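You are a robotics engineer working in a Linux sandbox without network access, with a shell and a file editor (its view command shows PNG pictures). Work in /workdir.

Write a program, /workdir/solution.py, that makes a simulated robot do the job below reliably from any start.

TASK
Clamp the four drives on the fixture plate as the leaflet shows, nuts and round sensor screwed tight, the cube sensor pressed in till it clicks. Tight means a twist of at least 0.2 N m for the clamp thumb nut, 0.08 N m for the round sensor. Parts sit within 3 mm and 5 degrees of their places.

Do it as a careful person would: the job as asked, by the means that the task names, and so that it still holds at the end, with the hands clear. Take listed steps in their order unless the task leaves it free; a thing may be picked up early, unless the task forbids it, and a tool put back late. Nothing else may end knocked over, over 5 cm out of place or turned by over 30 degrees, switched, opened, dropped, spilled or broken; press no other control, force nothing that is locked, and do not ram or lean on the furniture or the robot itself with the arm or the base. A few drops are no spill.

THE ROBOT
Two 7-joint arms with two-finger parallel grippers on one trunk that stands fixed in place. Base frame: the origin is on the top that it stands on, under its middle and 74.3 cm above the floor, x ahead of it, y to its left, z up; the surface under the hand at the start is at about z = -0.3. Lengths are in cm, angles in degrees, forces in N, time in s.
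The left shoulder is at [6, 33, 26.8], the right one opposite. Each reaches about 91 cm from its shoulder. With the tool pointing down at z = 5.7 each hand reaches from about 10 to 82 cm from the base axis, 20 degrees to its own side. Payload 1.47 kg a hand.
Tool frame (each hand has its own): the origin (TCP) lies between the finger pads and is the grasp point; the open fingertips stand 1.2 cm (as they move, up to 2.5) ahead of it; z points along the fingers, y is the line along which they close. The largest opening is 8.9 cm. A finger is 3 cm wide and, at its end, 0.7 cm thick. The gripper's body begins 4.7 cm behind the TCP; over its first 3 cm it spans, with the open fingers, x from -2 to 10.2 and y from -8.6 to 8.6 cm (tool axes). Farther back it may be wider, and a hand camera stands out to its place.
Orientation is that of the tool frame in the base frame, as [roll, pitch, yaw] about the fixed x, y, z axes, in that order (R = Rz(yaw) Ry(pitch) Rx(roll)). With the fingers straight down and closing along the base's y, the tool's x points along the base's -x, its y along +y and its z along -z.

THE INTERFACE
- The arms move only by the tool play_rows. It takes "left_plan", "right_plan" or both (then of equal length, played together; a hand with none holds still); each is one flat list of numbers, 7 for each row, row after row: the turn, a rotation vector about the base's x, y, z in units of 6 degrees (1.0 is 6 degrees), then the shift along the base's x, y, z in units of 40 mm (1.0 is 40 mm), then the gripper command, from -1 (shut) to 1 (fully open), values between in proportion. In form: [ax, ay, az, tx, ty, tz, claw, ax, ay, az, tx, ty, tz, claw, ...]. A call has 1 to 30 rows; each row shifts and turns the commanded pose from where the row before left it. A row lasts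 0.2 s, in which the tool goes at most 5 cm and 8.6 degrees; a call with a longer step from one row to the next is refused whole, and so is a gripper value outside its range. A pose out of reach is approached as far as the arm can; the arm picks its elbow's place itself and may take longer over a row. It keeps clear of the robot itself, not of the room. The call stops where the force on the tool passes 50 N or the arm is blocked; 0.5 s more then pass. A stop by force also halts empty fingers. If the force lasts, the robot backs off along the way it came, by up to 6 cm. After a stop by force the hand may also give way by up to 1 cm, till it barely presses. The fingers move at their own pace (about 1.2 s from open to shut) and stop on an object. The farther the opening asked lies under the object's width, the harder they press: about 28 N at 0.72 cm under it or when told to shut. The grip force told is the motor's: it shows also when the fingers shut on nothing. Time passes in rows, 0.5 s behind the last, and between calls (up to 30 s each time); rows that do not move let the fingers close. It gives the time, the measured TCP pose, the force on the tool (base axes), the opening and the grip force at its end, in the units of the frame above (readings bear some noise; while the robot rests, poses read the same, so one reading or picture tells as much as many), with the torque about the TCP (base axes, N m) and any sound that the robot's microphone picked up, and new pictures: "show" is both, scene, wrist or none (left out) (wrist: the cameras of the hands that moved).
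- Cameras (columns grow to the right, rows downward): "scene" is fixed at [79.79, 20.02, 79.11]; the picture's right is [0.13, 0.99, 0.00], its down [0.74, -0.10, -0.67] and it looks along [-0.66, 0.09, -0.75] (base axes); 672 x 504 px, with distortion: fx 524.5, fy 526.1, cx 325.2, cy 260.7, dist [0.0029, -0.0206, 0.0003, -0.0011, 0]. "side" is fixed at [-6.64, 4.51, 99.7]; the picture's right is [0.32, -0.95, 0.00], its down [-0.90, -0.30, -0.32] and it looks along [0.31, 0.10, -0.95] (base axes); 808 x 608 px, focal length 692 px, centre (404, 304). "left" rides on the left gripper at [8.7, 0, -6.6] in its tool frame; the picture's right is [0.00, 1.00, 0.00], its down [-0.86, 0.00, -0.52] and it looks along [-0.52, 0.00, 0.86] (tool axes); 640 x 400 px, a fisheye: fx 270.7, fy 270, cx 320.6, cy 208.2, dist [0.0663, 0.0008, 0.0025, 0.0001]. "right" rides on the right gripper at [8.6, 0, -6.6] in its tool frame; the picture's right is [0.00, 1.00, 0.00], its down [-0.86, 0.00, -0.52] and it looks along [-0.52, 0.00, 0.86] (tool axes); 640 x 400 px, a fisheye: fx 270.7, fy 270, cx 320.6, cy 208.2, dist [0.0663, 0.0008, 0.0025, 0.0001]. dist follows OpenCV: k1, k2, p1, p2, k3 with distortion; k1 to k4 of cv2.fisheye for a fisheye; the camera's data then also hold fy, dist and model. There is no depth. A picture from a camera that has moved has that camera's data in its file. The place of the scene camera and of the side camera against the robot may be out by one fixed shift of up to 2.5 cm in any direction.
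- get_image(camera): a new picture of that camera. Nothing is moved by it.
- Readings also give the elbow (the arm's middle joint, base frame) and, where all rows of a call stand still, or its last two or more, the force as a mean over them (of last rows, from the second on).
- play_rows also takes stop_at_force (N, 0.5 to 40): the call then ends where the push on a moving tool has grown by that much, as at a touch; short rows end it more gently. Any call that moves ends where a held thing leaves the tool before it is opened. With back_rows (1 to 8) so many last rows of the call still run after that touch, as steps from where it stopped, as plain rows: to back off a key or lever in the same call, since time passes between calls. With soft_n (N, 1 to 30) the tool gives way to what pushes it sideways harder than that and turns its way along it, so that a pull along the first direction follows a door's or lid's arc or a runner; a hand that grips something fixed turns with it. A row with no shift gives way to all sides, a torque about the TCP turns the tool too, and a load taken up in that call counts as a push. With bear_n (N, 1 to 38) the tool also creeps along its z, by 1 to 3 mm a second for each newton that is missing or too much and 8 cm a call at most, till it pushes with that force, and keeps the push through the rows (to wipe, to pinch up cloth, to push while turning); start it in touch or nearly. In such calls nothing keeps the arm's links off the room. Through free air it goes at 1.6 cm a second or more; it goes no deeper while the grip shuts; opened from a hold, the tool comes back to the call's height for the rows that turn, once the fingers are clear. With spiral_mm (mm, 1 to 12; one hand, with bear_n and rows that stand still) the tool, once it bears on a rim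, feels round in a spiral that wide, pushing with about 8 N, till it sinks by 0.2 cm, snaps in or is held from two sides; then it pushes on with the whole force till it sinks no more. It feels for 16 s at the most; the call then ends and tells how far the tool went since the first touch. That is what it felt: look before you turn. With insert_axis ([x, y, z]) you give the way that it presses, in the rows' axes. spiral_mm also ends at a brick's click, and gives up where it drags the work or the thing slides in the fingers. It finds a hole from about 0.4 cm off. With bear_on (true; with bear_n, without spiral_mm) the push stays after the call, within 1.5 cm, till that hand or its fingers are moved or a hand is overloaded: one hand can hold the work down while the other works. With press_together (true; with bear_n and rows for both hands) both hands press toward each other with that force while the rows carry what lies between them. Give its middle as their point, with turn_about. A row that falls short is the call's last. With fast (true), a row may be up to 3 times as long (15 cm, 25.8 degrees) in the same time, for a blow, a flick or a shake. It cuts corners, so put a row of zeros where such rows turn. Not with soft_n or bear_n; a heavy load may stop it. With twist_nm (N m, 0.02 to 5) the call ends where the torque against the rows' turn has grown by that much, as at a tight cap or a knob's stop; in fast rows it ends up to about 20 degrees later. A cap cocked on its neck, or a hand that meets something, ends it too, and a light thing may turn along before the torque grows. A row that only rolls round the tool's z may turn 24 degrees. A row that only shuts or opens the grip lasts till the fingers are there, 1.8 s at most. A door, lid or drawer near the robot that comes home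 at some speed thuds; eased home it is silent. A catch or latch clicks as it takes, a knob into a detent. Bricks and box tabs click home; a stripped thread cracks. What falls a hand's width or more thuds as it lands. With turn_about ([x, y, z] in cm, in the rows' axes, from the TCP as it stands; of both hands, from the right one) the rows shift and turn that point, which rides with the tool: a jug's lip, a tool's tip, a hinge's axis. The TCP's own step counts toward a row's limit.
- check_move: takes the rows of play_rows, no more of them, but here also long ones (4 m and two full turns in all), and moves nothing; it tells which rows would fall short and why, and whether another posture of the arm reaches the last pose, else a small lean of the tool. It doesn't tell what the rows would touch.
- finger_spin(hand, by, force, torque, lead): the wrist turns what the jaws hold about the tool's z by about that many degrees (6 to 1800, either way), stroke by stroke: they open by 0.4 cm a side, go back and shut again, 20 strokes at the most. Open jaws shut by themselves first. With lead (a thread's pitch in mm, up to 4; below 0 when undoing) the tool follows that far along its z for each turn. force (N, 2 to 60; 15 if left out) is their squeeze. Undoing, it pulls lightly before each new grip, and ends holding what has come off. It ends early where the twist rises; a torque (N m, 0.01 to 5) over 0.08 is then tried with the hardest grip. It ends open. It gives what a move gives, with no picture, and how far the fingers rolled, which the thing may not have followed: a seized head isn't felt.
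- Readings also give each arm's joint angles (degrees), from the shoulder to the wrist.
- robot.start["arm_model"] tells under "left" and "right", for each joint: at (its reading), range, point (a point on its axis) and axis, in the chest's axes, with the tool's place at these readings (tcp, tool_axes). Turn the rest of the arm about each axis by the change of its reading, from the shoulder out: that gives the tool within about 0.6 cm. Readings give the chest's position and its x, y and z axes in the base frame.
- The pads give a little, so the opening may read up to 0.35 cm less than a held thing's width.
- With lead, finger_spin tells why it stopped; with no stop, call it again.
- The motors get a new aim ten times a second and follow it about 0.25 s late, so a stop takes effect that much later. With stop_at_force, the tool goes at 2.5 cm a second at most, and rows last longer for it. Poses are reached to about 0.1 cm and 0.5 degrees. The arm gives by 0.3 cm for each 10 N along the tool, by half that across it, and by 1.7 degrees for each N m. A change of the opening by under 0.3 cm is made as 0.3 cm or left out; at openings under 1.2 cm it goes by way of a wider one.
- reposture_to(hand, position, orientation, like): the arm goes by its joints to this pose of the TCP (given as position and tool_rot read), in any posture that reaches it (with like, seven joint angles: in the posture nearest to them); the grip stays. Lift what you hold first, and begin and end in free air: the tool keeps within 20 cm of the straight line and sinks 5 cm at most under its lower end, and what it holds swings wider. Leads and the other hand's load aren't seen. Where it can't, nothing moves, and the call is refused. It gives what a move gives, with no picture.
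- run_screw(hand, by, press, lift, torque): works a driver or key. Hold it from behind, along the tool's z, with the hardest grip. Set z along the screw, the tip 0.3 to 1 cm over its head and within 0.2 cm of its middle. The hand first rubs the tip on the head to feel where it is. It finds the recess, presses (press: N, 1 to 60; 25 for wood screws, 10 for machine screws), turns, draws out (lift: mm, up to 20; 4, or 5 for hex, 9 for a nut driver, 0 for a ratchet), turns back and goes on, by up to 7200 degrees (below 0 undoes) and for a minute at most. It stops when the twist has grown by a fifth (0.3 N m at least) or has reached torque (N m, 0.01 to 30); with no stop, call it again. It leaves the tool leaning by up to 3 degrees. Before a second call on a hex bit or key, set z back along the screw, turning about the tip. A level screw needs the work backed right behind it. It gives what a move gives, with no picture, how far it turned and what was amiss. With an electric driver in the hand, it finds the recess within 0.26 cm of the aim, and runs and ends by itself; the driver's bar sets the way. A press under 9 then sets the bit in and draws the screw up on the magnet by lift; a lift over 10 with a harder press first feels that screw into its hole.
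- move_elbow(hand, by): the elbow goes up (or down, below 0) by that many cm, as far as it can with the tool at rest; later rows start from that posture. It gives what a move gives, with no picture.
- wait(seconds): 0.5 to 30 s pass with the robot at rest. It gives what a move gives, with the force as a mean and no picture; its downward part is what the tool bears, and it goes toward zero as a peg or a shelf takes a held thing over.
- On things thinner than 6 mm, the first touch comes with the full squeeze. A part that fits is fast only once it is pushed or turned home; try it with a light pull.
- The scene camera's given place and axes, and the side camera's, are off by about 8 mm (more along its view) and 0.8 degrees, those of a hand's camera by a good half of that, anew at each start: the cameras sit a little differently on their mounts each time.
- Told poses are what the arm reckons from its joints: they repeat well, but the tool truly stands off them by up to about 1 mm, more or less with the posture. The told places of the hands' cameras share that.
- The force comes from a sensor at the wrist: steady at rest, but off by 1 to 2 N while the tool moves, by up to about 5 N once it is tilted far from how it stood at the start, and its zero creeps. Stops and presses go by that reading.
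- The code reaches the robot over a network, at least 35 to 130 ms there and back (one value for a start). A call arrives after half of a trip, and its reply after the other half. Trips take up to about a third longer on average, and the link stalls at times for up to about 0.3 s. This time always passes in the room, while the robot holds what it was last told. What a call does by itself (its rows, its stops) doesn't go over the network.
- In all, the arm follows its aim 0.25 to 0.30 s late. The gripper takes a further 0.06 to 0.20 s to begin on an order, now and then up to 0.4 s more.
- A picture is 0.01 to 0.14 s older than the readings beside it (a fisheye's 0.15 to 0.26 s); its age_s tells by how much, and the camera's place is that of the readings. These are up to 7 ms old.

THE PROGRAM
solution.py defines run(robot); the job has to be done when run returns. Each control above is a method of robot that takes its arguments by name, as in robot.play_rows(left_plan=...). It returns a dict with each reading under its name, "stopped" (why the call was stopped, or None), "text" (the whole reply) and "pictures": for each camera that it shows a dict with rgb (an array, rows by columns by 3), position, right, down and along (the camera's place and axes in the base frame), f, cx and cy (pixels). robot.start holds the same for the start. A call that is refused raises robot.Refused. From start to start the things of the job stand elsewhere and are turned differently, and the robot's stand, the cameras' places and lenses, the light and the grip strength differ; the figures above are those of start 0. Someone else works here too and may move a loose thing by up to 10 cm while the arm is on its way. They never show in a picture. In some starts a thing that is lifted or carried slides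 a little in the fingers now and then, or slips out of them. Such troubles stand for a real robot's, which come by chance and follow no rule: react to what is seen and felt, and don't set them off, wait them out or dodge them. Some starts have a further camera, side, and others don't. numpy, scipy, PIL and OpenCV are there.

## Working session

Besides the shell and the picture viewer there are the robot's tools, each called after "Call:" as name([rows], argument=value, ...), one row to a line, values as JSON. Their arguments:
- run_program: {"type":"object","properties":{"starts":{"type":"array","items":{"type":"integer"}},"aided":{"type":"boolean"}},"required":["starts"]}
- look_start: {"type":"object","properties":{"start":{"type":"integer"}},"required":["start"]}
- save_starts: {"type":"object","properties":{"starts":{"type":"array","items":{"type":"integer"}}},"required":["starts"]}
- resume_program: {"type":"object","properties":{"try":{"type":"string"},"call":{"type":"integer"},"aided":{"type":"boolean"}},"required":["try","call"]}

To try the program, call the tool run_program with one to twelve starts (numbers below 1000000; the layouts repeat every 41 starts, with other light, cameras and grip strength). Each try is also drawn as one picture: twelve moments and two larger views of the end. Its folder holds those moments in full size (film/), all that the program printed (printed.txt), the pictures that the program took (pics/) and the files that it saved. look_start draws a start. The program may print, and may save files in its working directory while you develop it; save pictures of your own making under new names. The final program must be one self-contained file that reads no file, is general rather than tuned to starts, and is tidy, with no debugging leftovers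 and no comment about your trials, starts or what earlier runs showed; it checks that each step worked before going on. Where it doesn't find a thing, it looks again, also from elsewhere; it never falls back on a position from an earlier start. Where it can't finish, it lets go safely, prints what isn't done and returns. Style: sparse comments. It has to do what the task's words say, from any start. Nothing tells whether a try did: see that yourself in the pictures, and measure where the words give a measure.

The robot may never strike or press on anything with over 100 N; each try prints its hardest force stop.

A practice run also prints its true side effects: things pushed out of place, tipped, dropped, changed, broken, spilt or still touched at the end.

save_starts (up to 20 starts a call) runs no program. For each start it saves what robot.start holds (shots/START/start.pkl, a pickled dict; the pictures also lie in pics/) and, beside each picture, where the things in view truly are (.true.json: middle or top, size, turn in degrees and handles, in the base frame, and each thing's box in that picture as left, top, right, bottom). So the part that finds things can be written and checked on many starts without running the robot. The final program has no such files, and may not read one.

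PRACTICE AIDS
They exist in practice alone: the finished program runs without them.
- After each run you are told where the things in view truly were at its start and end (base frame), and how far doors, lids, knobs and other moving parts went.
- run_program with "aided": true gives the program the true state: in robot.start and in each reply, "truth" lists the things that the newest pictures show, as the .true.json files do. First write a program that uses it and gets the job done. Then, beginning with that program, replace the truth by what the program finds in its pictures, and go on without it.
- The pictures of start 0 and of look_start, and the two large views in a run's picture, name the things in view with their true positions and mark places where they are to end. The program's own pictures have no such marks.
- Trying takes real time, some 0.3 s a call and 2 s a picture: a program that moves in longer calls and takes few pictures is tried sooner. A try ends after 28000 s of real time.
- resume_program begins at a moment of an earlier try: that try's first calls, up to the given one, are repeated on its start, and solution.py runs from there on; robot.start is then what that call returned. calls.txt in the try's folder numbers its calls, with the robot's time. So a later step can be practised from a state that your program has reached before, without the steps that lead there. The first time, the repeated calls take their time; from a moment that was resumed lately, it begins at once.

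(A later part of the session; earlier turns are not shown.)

```bash
cd /workdir && ls -la . src && cat build.py && wc -l src/*.py
```

```text
.:
total 19004
drwxr-xr-x  8 agent agent     4096 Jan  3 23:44 .
drwxr-xr-x 22 root  root      4096 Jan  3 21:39 ..
-rw-r--r--  1 agent agent     4014 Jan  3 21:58 ba0.py
-rw-r--r--  1 agent agent     2409 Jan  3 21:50 base0.py
-rw-r--r--  1 agent agent      235 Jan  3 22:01 build.py
-rw-r--r--  1 agent agent 19209606 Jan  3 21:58 cams1.pkl
-rw-r--r--  1 agent agent     1848 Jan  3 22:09 dev_log.py
-rw-r--r--  1 agent agent     2968 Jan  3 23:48 dev_truth.py
-rw-r--r--  1 agent agent     2325 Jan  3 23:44 dv.py
-rw-r--r--  1 agent agent     2070 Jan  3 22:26 m2.py
-rw-r--r--  1 agent agent     1097 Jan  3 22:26 m3.py
-rw-r--r--  1 agent agent     1133 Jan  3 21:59 meas.py
-rw-r--r--  1 agent agent      781 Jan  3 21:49 mont.py
-rw-r--r--  1 agent agent     4117 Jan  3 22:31 mounts.pkl
drwxr-xr-x  2 agent agent     4096 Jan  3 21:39 pics
-rw-r--r--  1 agent agent     1237 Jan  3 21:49 plot_lay.py
drwxr-xr-x 28 agent agent     4096 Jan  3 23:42 runs
drwxr-xr-x 45 agent agent     4096 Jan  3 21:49 shots
-rw-r--r--  1 agent agent    65179 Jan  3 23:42 solution.py
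drwxr-xr-x  2 agent agent     4096 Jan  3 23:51 src
drwxr-xr-x  3 agent agent     4096 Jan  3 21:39 start0
-rw-r--r--  1 agent agent     1610 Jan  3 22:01 t1.py
-rw-r--r--  1 agent agent     2004 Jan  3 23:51 t10.py
-rw-r--r--  1 agent agent      870 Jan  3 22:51 t11.py
-rw-r--r--  1 agent agent      737 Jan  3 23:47 t12.py
-rw-r--r--  1 agent agent     1323 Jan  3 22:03 t2.py
-rw-r--r--  1 agent agent     1649 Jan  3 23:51 t3.py
-rw-r--r--  1 agent agent      671 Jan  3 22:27 t4.py
-rw-r--r--  1 agent agent     1047 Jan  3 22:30 t5.py
-rw-r--r--  1 agent agent      846 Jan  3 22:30 t6.py
-rw-r--r--  1 agent agent     1057 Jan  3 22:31 t7.py
-rw-r--r--  1 agent agent      896 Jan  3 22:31 t8.py
-rw-r--r--  1 agent agent      557 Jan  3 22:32 t9.py
-rw-r--r--  1 agent agent      283 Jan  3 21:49 tr.py
drwxr-xr-x  2 agent agent     4096 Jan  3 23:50 v
-rw-r--r--  1 agent agent     1642 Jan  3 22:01 x1.py
-rw-r--r--  1 agent agent      734 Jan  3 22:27 x2.py
-rw-r--r--  1 agent agent     4521 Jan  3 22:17 x3.py
-rw-r--r--  1 agent agent     5708 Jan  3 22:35 x4.py
-rw-r--r--  1 agent agent     9864 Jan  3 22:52 x5.py
-rw-r--r--  1 agent agent      901 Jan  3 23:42 x6.py

src:
total 124
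drwxr-xr-x 2 agent agent  4096 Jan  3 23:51 .
drwxr-xr-x 8 agent agent  4096 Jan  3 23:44 ..
-rw-r--r-- 1 agent agent  1846 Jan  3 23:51 a_geom.py
-rw-r--r-- 1 agent agent  5364 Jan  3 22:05 b_arm.py
-rw-r--r-- 1 agent agent 12688 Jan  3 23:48 c_shapes.py
-rw-r--r-- 1 agent agent 16501 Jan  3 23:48 d_vision.py
-rw-r--r-- 1 agent agent  4383 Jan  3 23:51 f_world.py
-rw-r--r-- 1 agent agent  9562 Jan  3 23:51 g_motion.py
-rw-r--r-- 1 agent agent 10101 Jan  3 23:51 h_finding.py
-rw-r--r-- 1 agent agent  8812 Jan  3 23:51 k_grasps.py
-rw-r--r-- 1 agent agent  9531 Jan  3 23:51 m_looking.py
-rw-r--r-- 1 agent agent 11862 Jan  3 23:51 n_job.py
import sys,glob
files=sys.argv[1:] or sorted(glob.glob('src/[a-z]_*.py'))
out=''
for f in files:
    t=''.join(l for l in open(f) if '#dev' not in l)
    out+=t.strip('\n')+'\n\n\n'
open('solution.py','w').write(out.rstrip('\n')+'\n')
   90 src/a_geom.py
  107 src/b_arm.py
  244 src/c_shapes.py
  311 src/d_vision.py
  103 src/f_world.py
  204 src/g_motion.py
  196 src/h_finding.py
  191 src/k_grasps.py
  191 src/m_looking.py
  261 src/n_job.py
 1898 total
```

```bash
cd /workdir && cat src/a_geom.py src/b_arm.py src/c_shapes.py
```

```text
"""Builds the drive fixture: round sensor, combs, drives, sleeves, bar, nuts, cube sensor.

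Lengths are in cm. A pose is a 4 x 4 matrix in the base frame unless it says otherwise.
"""
import contextlib
import copy
import functools
import itertools

import cv2
import numpy as np
from scipy import ndimage
from scipy.spatial.transform import Rotation

X, Y, Z = np.eye(3)
HANDS = ("left", "right")


# ---------------------------------------------------------------- geometry

def unit(v):
    v = np.asarray(v, float)
    return v / (np.linalg.norm(v, axis=-1, keepdims=True) + 1e-12)


def norm(v):
    return np.linalg.norm(v, axis=-1)


def pose(p=(0, 0, 0), R=np.eye(3)):
    T = np.eye(4)
    T[:3, :3], T[:3, 3] = R, p
    return T


def shift(x=0.0, y=0.0, z=0.0):
    return pose((x, y, z))


def turn(axis, degrees):
    return pose(R=Rotation.from_rotvec(unit(axis) * np.radians(degrees)).as_matrix())


def flat(x, y, z, yaw):
    return shift(x, y, z) @ turn(Z, yaw)


def inv(T):
    return pose(-T[:3, :3].T @ T[:3, 3], T[:3, :3].T)


def apply(T, P):
    return np.asarray(P, float) @ T[:3, :3].T + T[:3, 3]


def about(point, T):
    return pose(point) @ T @ pose(-np.asarray(point))


def twist(x):
    return pose(x[:3], Rotation.from_rotvec(x[3:6]).as_matrix())


def untwist(T):
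    return np.r_[T[:3, 3], Rotation.from_matrix(T[:3, :3]).as_rotvec()]


def yaw_of(T):
    return np.degrees(np.arctan2(T[1, 0], T[0, 0]))


def tilt_of(T):
    return np.degrees(np.arccos(np.clip(T[2, 2], -1, 1)))


def wrap(degrees, period=360.0):
    return (degrees + period / 2) % period - period / 2


def gap(A, B):
    """Distance and angle between two poses."""
    x = untwist(inv(A) @ B)
    return norm(x[:3]), np.degrees(norm(x[3:]))


def blend(A, B, share):
    return A @ twist(untwist(inv(A) @ B) * share)


DOWN = turn(Y, 180)
from a_geom import *  #dev


# ---------------------------------------------------------------- arm model

def spin(axis, angles):
    """Rotation matrices about a coordinate axis (1 is y, 2 is z)."""
    c, s = np.cos(angles), np.sin(angles)
    R = np.zeros(np.shape(angles) + (3, 3))
    i, j = (axis + 1) % 3, (axis + 2) % 3
    R[..., axis, axis], R[..., i, i], R[..., j, j], R[..., j, i], R[..., i, j] = 1, c, c, s, -s
    return R


def beads(a, b, radius, count):
    return np.c_[np.linspace(a, b, count), np.full(count, radius)]


# Spheres (x, y, z, radius) that wrap each link, from its joint, with all joints at zero.
LINK_SPHERES = {
    0: beads((0, 0, 0), (0, -3, 0), 5.6, 2),
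    1: np.r_[beads((0, -7, 0), (0, -7, 9), 5.3, 3), beads((0, -3, 12), (0, 0, 16), 5.3, 2)],
    2: np.r_[beads((0, 0, -8), (3, 0, -2), 5.0, 2), beads((5.25, 0, 0), (5.25, 3, 0), 5.0, 2)],
    3: np.r_[beads((0, 7, 0), (-6, 6, 8), 4.7, 3), beads((-7.75, 1, 10), (-7.75, 0, 15), 4.7, 2)],
    4: np.r_[beads((0, 0, -15), (0, -2, -11), 4.4, 2), beads((0, -6, -7), (0, -6, 0), 3.9, 3)],
    5: np.r_[beads((0, 0, 0), (-7.6, 0, -0.5), 4.7, 3), beads((-7.6, 0, 3), (-7.6, 0, 8), 4.4, 2)],
}
HAND_SPHERES = np.array([[0, 0, -13, 4.8], [0, 2, -8.5, 4.0], [0, -2, -8.5, 4.0], [8.7, 0, -8.2, 2.6],
                         [0, 6, -5.5, 2.6], [0, -6, -5.5, 2.6], [0, 0, -0.5, 3.3]])


class Arm:
    """Forward and inverse kinematics of one arm, from the model that the robot tells."""

    def __init__(self, model, chest):
        P, A = np.array(model["point"], float), unit(model["axis"])
        tool = pose(model["tcp"], np.array(model["tool_axes"]).T)
        for i, angle in enumerate(model["at"]):
            back = about(P[i], turn(A[i], -angle))
            P[i + 1:], A[i + 1:], tool = apply(back, P[i + 1:]), A[i + 1:] @ back[:3, :3].T, back @ tool
        self.axis = np.abs(A).argmax(1)
        self.sign = np.sign(A[np.arange(7), self.axis])
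        self.shoulder = P[0] + chest
        self.offsets = np.diff(np.r_[P, [tool[:3, 3]]], axis=0) * [1, 0, 1]
        self.tool = np.round(tool[:3, :3])
        self.low, self.high = np.array(model["range"], float).T

    def frames(self, Q):
        Q = np.radians(np.atleast_2d(Q)) * self.sign
        R, p = np.eye(3), np.tile(self.shoulder, (len(Q), 1))
        turns, points = [], [p]
        for i in range(7):
            R = R @ spin(self.axis[i], Q[:, i])
            p = p + R @ self.offsets[i]
            turns.append(R)
            points.append(p)
        return turns + [R @ self.tool], points

    def forward(self, q):
        R, p = self.frames(q)
        return pose(p[7][0], R[7][0])

    def spheres(self, Q):
        """Centres, radii and link numbers of the spheres that wrap the arm and its hand."""
        R, p = self.frames(Q)
        sets = {**LINK_SPHERES, 7: HAND_SPHERES}
        centres = [s[:, :3] @ R[k].transpose(0, 2, 1) + p[k][:, None] for k, s in sets.items()]
        return (np.concatenate(centres, 1), np.concatenate([s[:, 3] for s in sets.values()]),
                np.concatenate([np.full(len(s), k) for k, s in sets.items()]))

    def slack(self, Q):
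        return np.minimum(Q - self.low, self.high - Q)

    def solve(self, T, step=6.0):
        """All postures that reach a pose, sampled along the last joint."""
        q7 = np.tile(np.radians(np.arange(self.low[6] + 1, self.high[6], step)), 4)
        side, flip = (np.repeat(v, len(q7) // 4) for v in ([1, 1, -1, -1], [1, -1, 1, -1]))
        R7 = T[:3, :3] @ self.tool.T
        R6 = R7 @ spin(2, -q7)
        reach = T[:3, 3] - R7 @ self.offsets[6] - R6 @ self.offsets[5] - self.shoulder
        upper, fore = self.offsets[1] + self.offsets[2], self.offsets[3]
        with np.errstate(invalid="ignore"):
            bend = np.arccos(((reach ** 2).sum(1) - upper @ upper - fore @ fore) / (2 * norm(upper) * norm(fore)))
            q4 = bend + np.arctan2(upper[0], upper[2]) - np.arctan2(fore[0], fore[2])
            a = upper @ spin(1, q4) + fore
            b = np.einsum("nji,nj->ni", R6, reach)
            q6 = side * np.arccos(a[:, 2] / np.hypot(b[:, 0], b[:, 2])) - np.arctan2(b[:, 0], b[:, 2])
            b = np.einsum("nij,nj->ni", spin(1, q6), b)
            q5 = np.arctan2(a[:, 1], a[:, 0]) - np.arctan2(b[:, 1], b[:, 0])
            R3 = R6 @ spin(1, -q6) @ spin(2, -q5) @ spin(1, -q4)
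            q2 = flip * np.arccos(R3[:, 2, 2])
        q1 = np.arctan2(flip * R3[:, 1, 2], flip * R3[:, 0, 2])
        q3 = np.arctan2(flip * R3[:, 2, 1], -flip * R3[:, 2, 0])
        Q = np.degrees(np.c_[q1, q2, q3, q4, q5, q6, q7]) * self.sign
        Q = wrap(Q[np.isfinite(Q).all(1)])
        return Q[self.slack(Q).min(1) > 0]

    def follow(self, Q, T, rounds=3):
        """The nearest postures that reach a pose close by."""
        Q = np.array(np.atleast_2d(Q), float)
        for _ in range(rounds):
            R, p = self.frames(Q)
            axes = np.stack([R[i][:, :, self.axis[i]] * self.sign[i] for i in range(7)], 1)
            J = np.concatenate([np.cross(axes, p[7][:, None] - np.stack(p[:7], 1)) / 30, axes], 2)
            miss = np.c_[(T[:3, 3] - p[7]) / 30, Rotation.from_matrix(T[:3, :3] @ R[7].transpose(0, 2, 1)).as_rotvec()]
            Q += np.degrees(J @ np.linalg.solve(J.transpose(0, 2, 1) @ J + 1e-4 * np.eye(6), miss[..., None]))[..., 0]
        return Q, norm(miss) < 0.01
from b_arm import *  #dev


# ---------------------------------------------------------------- shapes of the parts

class Solid:
    """A convex piece between two polygons with equally many corners."""

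    def __init__(self, low, high, paint, drawn="all"):
        self.low, self.high = low, high = np.asarray(low, float), np.asarray(high, float)
        self.paint, self.drawn = paint, drawn
        self.centre = np.r_[low, high].mean(0)
        self.radius = norm(np.r_[low, high] - self.centre).max()
        lid = np.cross(low[1] - low[0], low[2] - low[1])
        normals = unit(np.r_[np.cross(np.roll(low, -1, 0) - low, high - low), [lid, lid]])
        points = np.r_[low, low[:1], high[:1]]
        self.normals = normals * np.sign(((points - self.centre) * normals).sum(1))[:, None]
        self.levels = (self.normals * points).sum(1)

    def moved(self, T):
        return Solid(apply(T, self.low), apply(T, self.high), self.paint, self.drawn)

    def holds(self, P):
        return (P @ self.normals.T <= self.levels).all(1)

    def hides(self, P, eye, margin=0.0):
        sight, away = eye - P, eye - self.centre
        hidden = (sight @ away) ** 2 > (sight ** 2).sum(1) * (away @ away - (self.radius + 2 * margin) ** 2)
        if not hidden.any():
            return hidden
        room, rate = self.levels + margin - 0.01 - P[hidden] @ self.normals.T, sight[hidden] @ self.normals.T + 1e-9
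        enter = np.where(rate < 0, room / rate, 0).max(1, initial=0)
        leave = np.where(rate > 0, room / rate, 1).min(1, initial=1)
        hidden[hidden] = enter < leave
        return hidden

    def edges(self):
        n, N = len(self.low), self.normals
        for i in range(n if self.drawn else 0):
            yield self.high[i], self.high[(i + 1) % n], N[i], N[-1]
            if self.drawn != "top":
                yield self.low[i], self.high[i], N[i], N[(i - 1) % n]
            if self.drawn == "all":
                yield self.low[i], self.low[(i + 1) % n], N[i], N[-2]

    def skin(self, spacing):
        """Scattered points of the surface and their normals."""
        a, b, c, d = self.low, np.roll(self.low, -1, 0), np.roll(self.high, -1, 0), self.high
        triangles = np.concatenate([np.stack(np.broadcast_arrays(*t), 1)
                                    for t in ((a, b, c), (a, c, d), (a, b, a.mean(0)), (c, d, d.mean(0)))])
        normals = np.r_[self.normals[:-2], self.normals[:-2], np.repeat(self.normals[-2:], len(a), 0)]
        area = np.cumsum(norm(np.cross(triangles[:, 1] - triangles[:, 0], triangles[:, 2] - triangles[:, 0]))) / 2
        index = np.searchsorted(area, np.arange(0, area[-1], spacing ** 2))
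        shares = np.random.default_rng(0).dirichlet([1, 1, 1], len(index))
        return np.einsum("nk,nkj->nj", shares, triangles[index]), normals[index]


def prism(outline, z0, z1, paint, drawn="all"):
    outline = np.asarray(outline, float)
    return Solid(*(np.c_[outline, np.full(len(outline), z)] for z in (z0, z1)), paint, drawn)


def block(x0, x1, y0, y1, z0, z1, paint, drawn="all"):
    return prism([(x0, y0), (x1, y0), (x1, y1), (x0, y1)], z0, z1, paint, drawn)


def rod(radius, z0, z1, paint, drawn="all", at=(0, 0), sides=32):
    angles = np.arange(sides) * 2 * np.pi / sides
    return prism(radius * np.c_[np.cos(angles), np.sin(angles)] + at, z0, z1, paint, drawn)


def rail(axis, start, end, profile, paint):
    """A profile drawn out along x (axis 0) or y (axis 1)."""
    return Solid(*(np.insert(np.array(profile, float), axis, v, 1) for v in (start, end)), paint)


class Shape:
    """Edge and surface samples of a part, and the coarse bodies (centre, half size, round) that bound it."""

    def __init__(self, solids, spacing, bodies=None, is_round=False):
        self.solids, self.spacing, self.is_round = solids, spacing, is_round
        self.corners = np.concatenate([np.r_[s.low, s.high] for s in solids])
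        low, high = self.corners.min(0), self.corners.max(0)
        self.centre, self.half = (low + high) / 2, (high - low) / 2
        self.bodies = bodies or [(self.centre, self.half, is_round)]
        rows, paints, skins, skin_paints = [], [], [], []
        for solid in solids:
            others = [s for s in solids if s is not solid]
            for a, b, n1, n2 in solid.edges():
                count = max(1, round(norm(b - a) / spacing))
                P = a + np.outer((np.arange(count) + 0.5) / count, b - a)
                P = P[~self.seam(P, n1, n2, [s for s in others if s.paint == solid.paint])]
                rows += [(*p, *((b - a) / count), *n1, *n2) for p in P]
                paints += [solid.paint] * len(P)
            P, N = solid.skin(1.6 * spacing)
            bare = ~np.any([s.holds(P + 0.004 * N) for s in others] + [np.zeros(len(P), bool)], 0)
            skins.append(np.c_[P, N][bare])
            skin_paints += [solid.paint] * bare.sum()
        self.points, self.steps, self.n1, self.n2 = np.split(np.array(rows), 4, 1)
        self.smooth = (self.n1 * self.n2).sum(1) > 0.9
        self.skin, self.skin_normals = np.split(np.concatenate(skins), 2, 1)
        self.paints, self.skin_paints = np.array(paints), np.array(skin_paints)

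    @staticmethod
    def seam(P, n1, n2, others):
        """Where a face runs on flush into another piece, so that no edge shows."""
        def inside(offset):
            return np.any([s.holds(P + 0.02 * offset) for s in others] + [np.zeros(len(P), bool)], 0)
        return (inside(n1 - n2) | inside(n2 - n1)) & ~inside(n1 + n2)

    def hides(self, P, eye):
        hidden = np.zeros(len(P), bool)
        near = norm(np.cross(unit(eye - P), self.centre - P)) < norm(self.half)
        if near.any():
            hidden[near] = np.any([s.hides(P[near], eye) for s in self.solids], 0)
        return hidden


PLATE_TOP, STUD_X, STUD_TOP, COLLAR_TOP = 1.2, 7.2, 11.25, 1.5
BOSS, BOSS_TOP, BOSS_STUD_TOP = (7.4, -5.2), 2.4, 2.9
POCKET_Y, RIM_TOP = 4.8, 1.6
SLOTS, SLOT_FLOOR = (-3.9, -1.3, 1.3, 3.9), 0.8
SLEEVE_SEAT, SLEEVE_LENGTH, BAR_THICKNESS, CLIP_TOP = 1.78, 7.32, 1.2, 1.6
RACK_FLOOR, BOARD_TOP, PEGS = 0.6, 0.6, ((-2.8, 6.2), (2.8, 6.2))
# The leaflet's order, toward the round sensor.
DRIVES = ("red", "yellow", "blue", "green")


def plate_shape():
    solids = [block(-9, 9, -6.8, 6.8, 0, PLATE_TOP, "pale", "top"), rod(1.0, PLATE_TOP, BOSS_TOP, "steel", at=BOSS),
              rod(0.25, BOSS_TOP, BOSS_STUD_TOP, "steel", "", BOSS, 8)]
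    bodies = [((0, 0, RIM_TOP / 2), (9, 6.8, RIM_TOP / 2), False), ((*BOSS, BOSS_TOP / 2), (1, 1, BOSS_TOP / 2), True)]
    for side in (-1, 1):
        at = (side * STUD_X, 0)
        solids += [rod(1.25, PLATE_TOP, COLLAR_TOP, "steel", at=at), rod(0.4, COLLAR_TOP, STUD_TOP, "steel", "upper", at)]
        bodies.append(((*at, STUD_TOP / 2), (0.4, 0.4, STUD_TOP / 2), True))
        for axis, length, inner in ((0, 5.75, 1.05), (1, 1.45, 5.35)):
            profile = np.array([(0, PLATE_TOP), (0.4, PLATE_TOP), (0.4, RIM_TOP), (0.15, RIM_TOP), (0, RIM_TOP - 0.15)])
            wall = rail(axis, -length, length, profile + [inner, 0], "steel")
            solids += [wall.moved(flat(0, side * POCKET_Y, 0, yaw)) for yaw in (0, 180)]
    return Shape(solids, 0.25, bodies)


def comb_shape():
    solids = [rail(0, -5.3, 5.3, [(-1, 0), (-0.25, 0), (-0.25, 2.75), (-0.5, 3), (-1, 3)], "cream"),
              block(-5.3, 5.3, -0.25, 1, 0, SLOT_FLOOR, "cream")]
    for x in (-2.6, 0, 2.6):
        tooth = np.array([(-0.88, SLOT_FLOOR), (0.88, SLOT_FLOOR), (0.88, 2.75), (0.64, 3), (-0.64, 3), (-0.88, 2.75)])
        solids.append(rail(1, -0.25, 1, tooth + [x, 0], "cream"))
    for side in (-1, 1):
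        tooth = np.array([(4.32, SLOT_FLOOR), (5.3, SLOT_FLOOR), (5.3, 3), (4.56, 3), (4.32, 2.75)])
        solids.append(rail(1, -0.25, 1, tooth * [side, 1], "cream"))
    return Shape(solids, 0.2)


def bar_shape():
    top = BAR_THICKNESS
    wall = rail(0, -1.13, 1.13, [(0.83, top), (1.13, top), (1.13, CLIP_TOP), (0.83, CLIP_TOP)], "dark")
    return Shape([block(-8.6, 8.6, -1.5, 1.5, top - 0.03, top, "pale", "top"),
                  block(-8.6, 8.6, -1.5, 1.5, 0, top - 0.03, "steel", "")]
                 + [rod(0.5, top, top + 0.005, "hole", "top", (x, 0)) for x in (-STUD_X, STUD_X)]
                 + [wall.moved(turn(Z, yaw)) for yaw in (0, 90, 180, 270)], 0.2,
                 [((0, 0, top / 2), (8.6, 1.5, top / 2), False), ((0, 0, CLIP_TOP / 2), (1.13, 1.13, CLIP_TOP / 2), False)])


def drive_shape(paint):
    return Shape([block(-0.34, 0.34, -5, 5, 0, 7, paint), block(-0.348, -0.34, -2.8, 2.8, 1.7, 5, "label", ""),
                  block(-0.22, 0.22, 5, 5.008, 0.8, 5.2, "hole", "")], 0.25)


SHAPES = {
    "plate": plate_shape(),
    "comb": comb_shape(),
    "bar": bar_shape(),
    "sleeve": Shape([rod(0.9, 0, SLEEVE_LENGTH, "black"), rod(0.5, -0.005, SLEEVE_LENGTH + 0.005, "hole")],
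                    0.15, is_round=True),
    "nut": Shape([rod(0.8, 0, 0.7, "brass"), rod(1.33, 0.7, 1.9, "brass"), rod(0.44, -0.005, 1.905, "hole")],
                 0.12, is_round=True),
    "round": Shape([rod(0.94, 0, 0.8, "brass", sides=6), rod(0.79, 0.8, 2.5, "steel"), rod(0.815, 1.25, 2.15, "red"),
                    rod(0.26, 2.5, 3.1, "brass", sides=16)], 0.1, is_round=True),
    "cube": Shape([block(-0.785, 0.785, -0.785, 0.785, 0, 1.585, "purple"), rod(0.26, 1.6, 2.2, "brass", sides=16)], 0.1),
    "board": Shape([block(-5, 5, -9, 9, 0, BOARD_TOP, "dark")], 0.4,
                   [((0, 0, BOARD_TOP / 2), (5, 9, BOARD_TOP / 2), False)] + [((*p, 1.1), (0.4, 0.4, 1.1), True) for p in PEGS]),
    "rack": Shape([block(-5.5, 5.5, -6, 6, 0, RACK_FLOOR, "dark"), block(-4.75, 4.75, -5.5, 5.5, RACK_FLOOR, 2.4, "dark", "")],
                  0.4, [((0, 0, 0.3), (5.5, 6, 0.3), False), ((0, 0, 1.2), (4.75, 5.5, 1.2), False)]),
    **{colour: drive_shape("brass" if colour == "yellow" else colour) for colour in DRIVES},
}
# What the two holders come stocked with.
STOCK = {
    "rack": [(colour, shift(x, 0, RACK_FLOOR)) for colour, x in zip(("yellow", "green", "red", "blue"), SLOTS)],
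    "board": [("sleeve", shift(*peg, BOARD_TOP)) for peg in PEGS],
}
SHAPES.update({f"full {holder}": Shape(SHAPES[holder].solids + [s.moved(T) for kind, T in stock for s in SHAPES[kind].solids], 0.35)
               for holder, stock in STOCK.items()})
BOSS_SHAPE = Shape(SHAPES["plate"].solids[1:3], 0.12)

FULL_OPENING = 8.9


def tip_reach(opening):
    """How far the fingertips stand ahead of the TCP; they swing forward as they close."""
    return np.sqrt(5.5 ** 2 - (opening / 2 - 0.9) ** 2) - 3.07


def finger_solids(opening):
    y, z = opening / 2, tip_reach(opening)
    finger = [block(-1.5, 1.5, y, y + 0.7, z - 3.8, z, "dark"), block(-1.3, 1.3, y + 0.7, y + 1.35, z - 4.5, z - 1.2, "dark", ""),
              block(-1.9, 1.9, y - 0.3, y + 6, z - 8, z - 3.7, "dark", "")]
    return finger + [s.moved(turn(Z, 180)) for s in finger]


def pads_shape(opening):
    """The fingertips, of which only the silhouette shows."""
    y, z = opening / 2, tip_reach(opening)
    finger = [block(-1.42, 1.42, y, y + 0.2, z - 3.2, z - 0.15, "dark", "upper"),
              block(-1.47, 1.47, y + 0.2, y + 0.7, z - 1.1, z - 0.11, "dark", "upper"),
              block(-1.47, 1.47, y + 0.2, y + 1.3, z - 4, z - 1.1, "dark", "")]
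    shape = Shape(finger + [s.moved(turn(Z, 180)) for s in finger], 0.1)
    shape.smooth[:] = True
    return shape


def shell(low, high, spacing):
    """Points on the faces of a box."""
    axes = [np.linspace(a, b, int(np.ceil((b - a) / spacing)) + 1) for a, b in zip(low, high)]
    P = np.stack(np.meshgrid(*axes), -1).reshape(-1, 3)
    return P[(np.isclose(P, low) | np.isclose(P, high)).any(1)]


@functools.lru_cache(None)
def hand_points(openings):
    """Points on the fingers, and on the rest of the hand, in the tool frame."""
    fingers, links = [], []
    for opening in openings:
        y, z = opening / 2, tip_reach(opening)
        fingers += [shell((-1.45, y, z - 3.8), (1.45, y + 0.7, z - 0.03), 0.7),
                    shell((-1.3, y + 1.35, z - 4.5), (1.3, y + 1.35, z - 1.2), 0.7)]
        links += [shell((-1.5, y + out, z - back), (1.5, y + out, z - back), 0.75)
                  for out, back in ((1.8, 4.5), (2.4, 5.1), (3, 5.7), (3.7, 6), (4.4, 6.3), (5.1, 6.5), (5.1, 7.5))]
    fingers, links = np.concatenate(fingers), np.concatenate(links)
    rest = [links, links * [1, -1, 1], shell((-2.2, -5.3, -8), (2.2, 5.3, -4.7), 1.1),
            shell((-4.3, -5, -16), (3.6, 5, -9), 1.5), shell((7, -1.6, -10), (10.3, 1.6, -6), 1.1),
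            np.linspace((4, 0, -13), (7, 0, -9), 5)]
    return np.r_[fingers, fingers * [1, -1, 1]], np.concatenate(rest)
```

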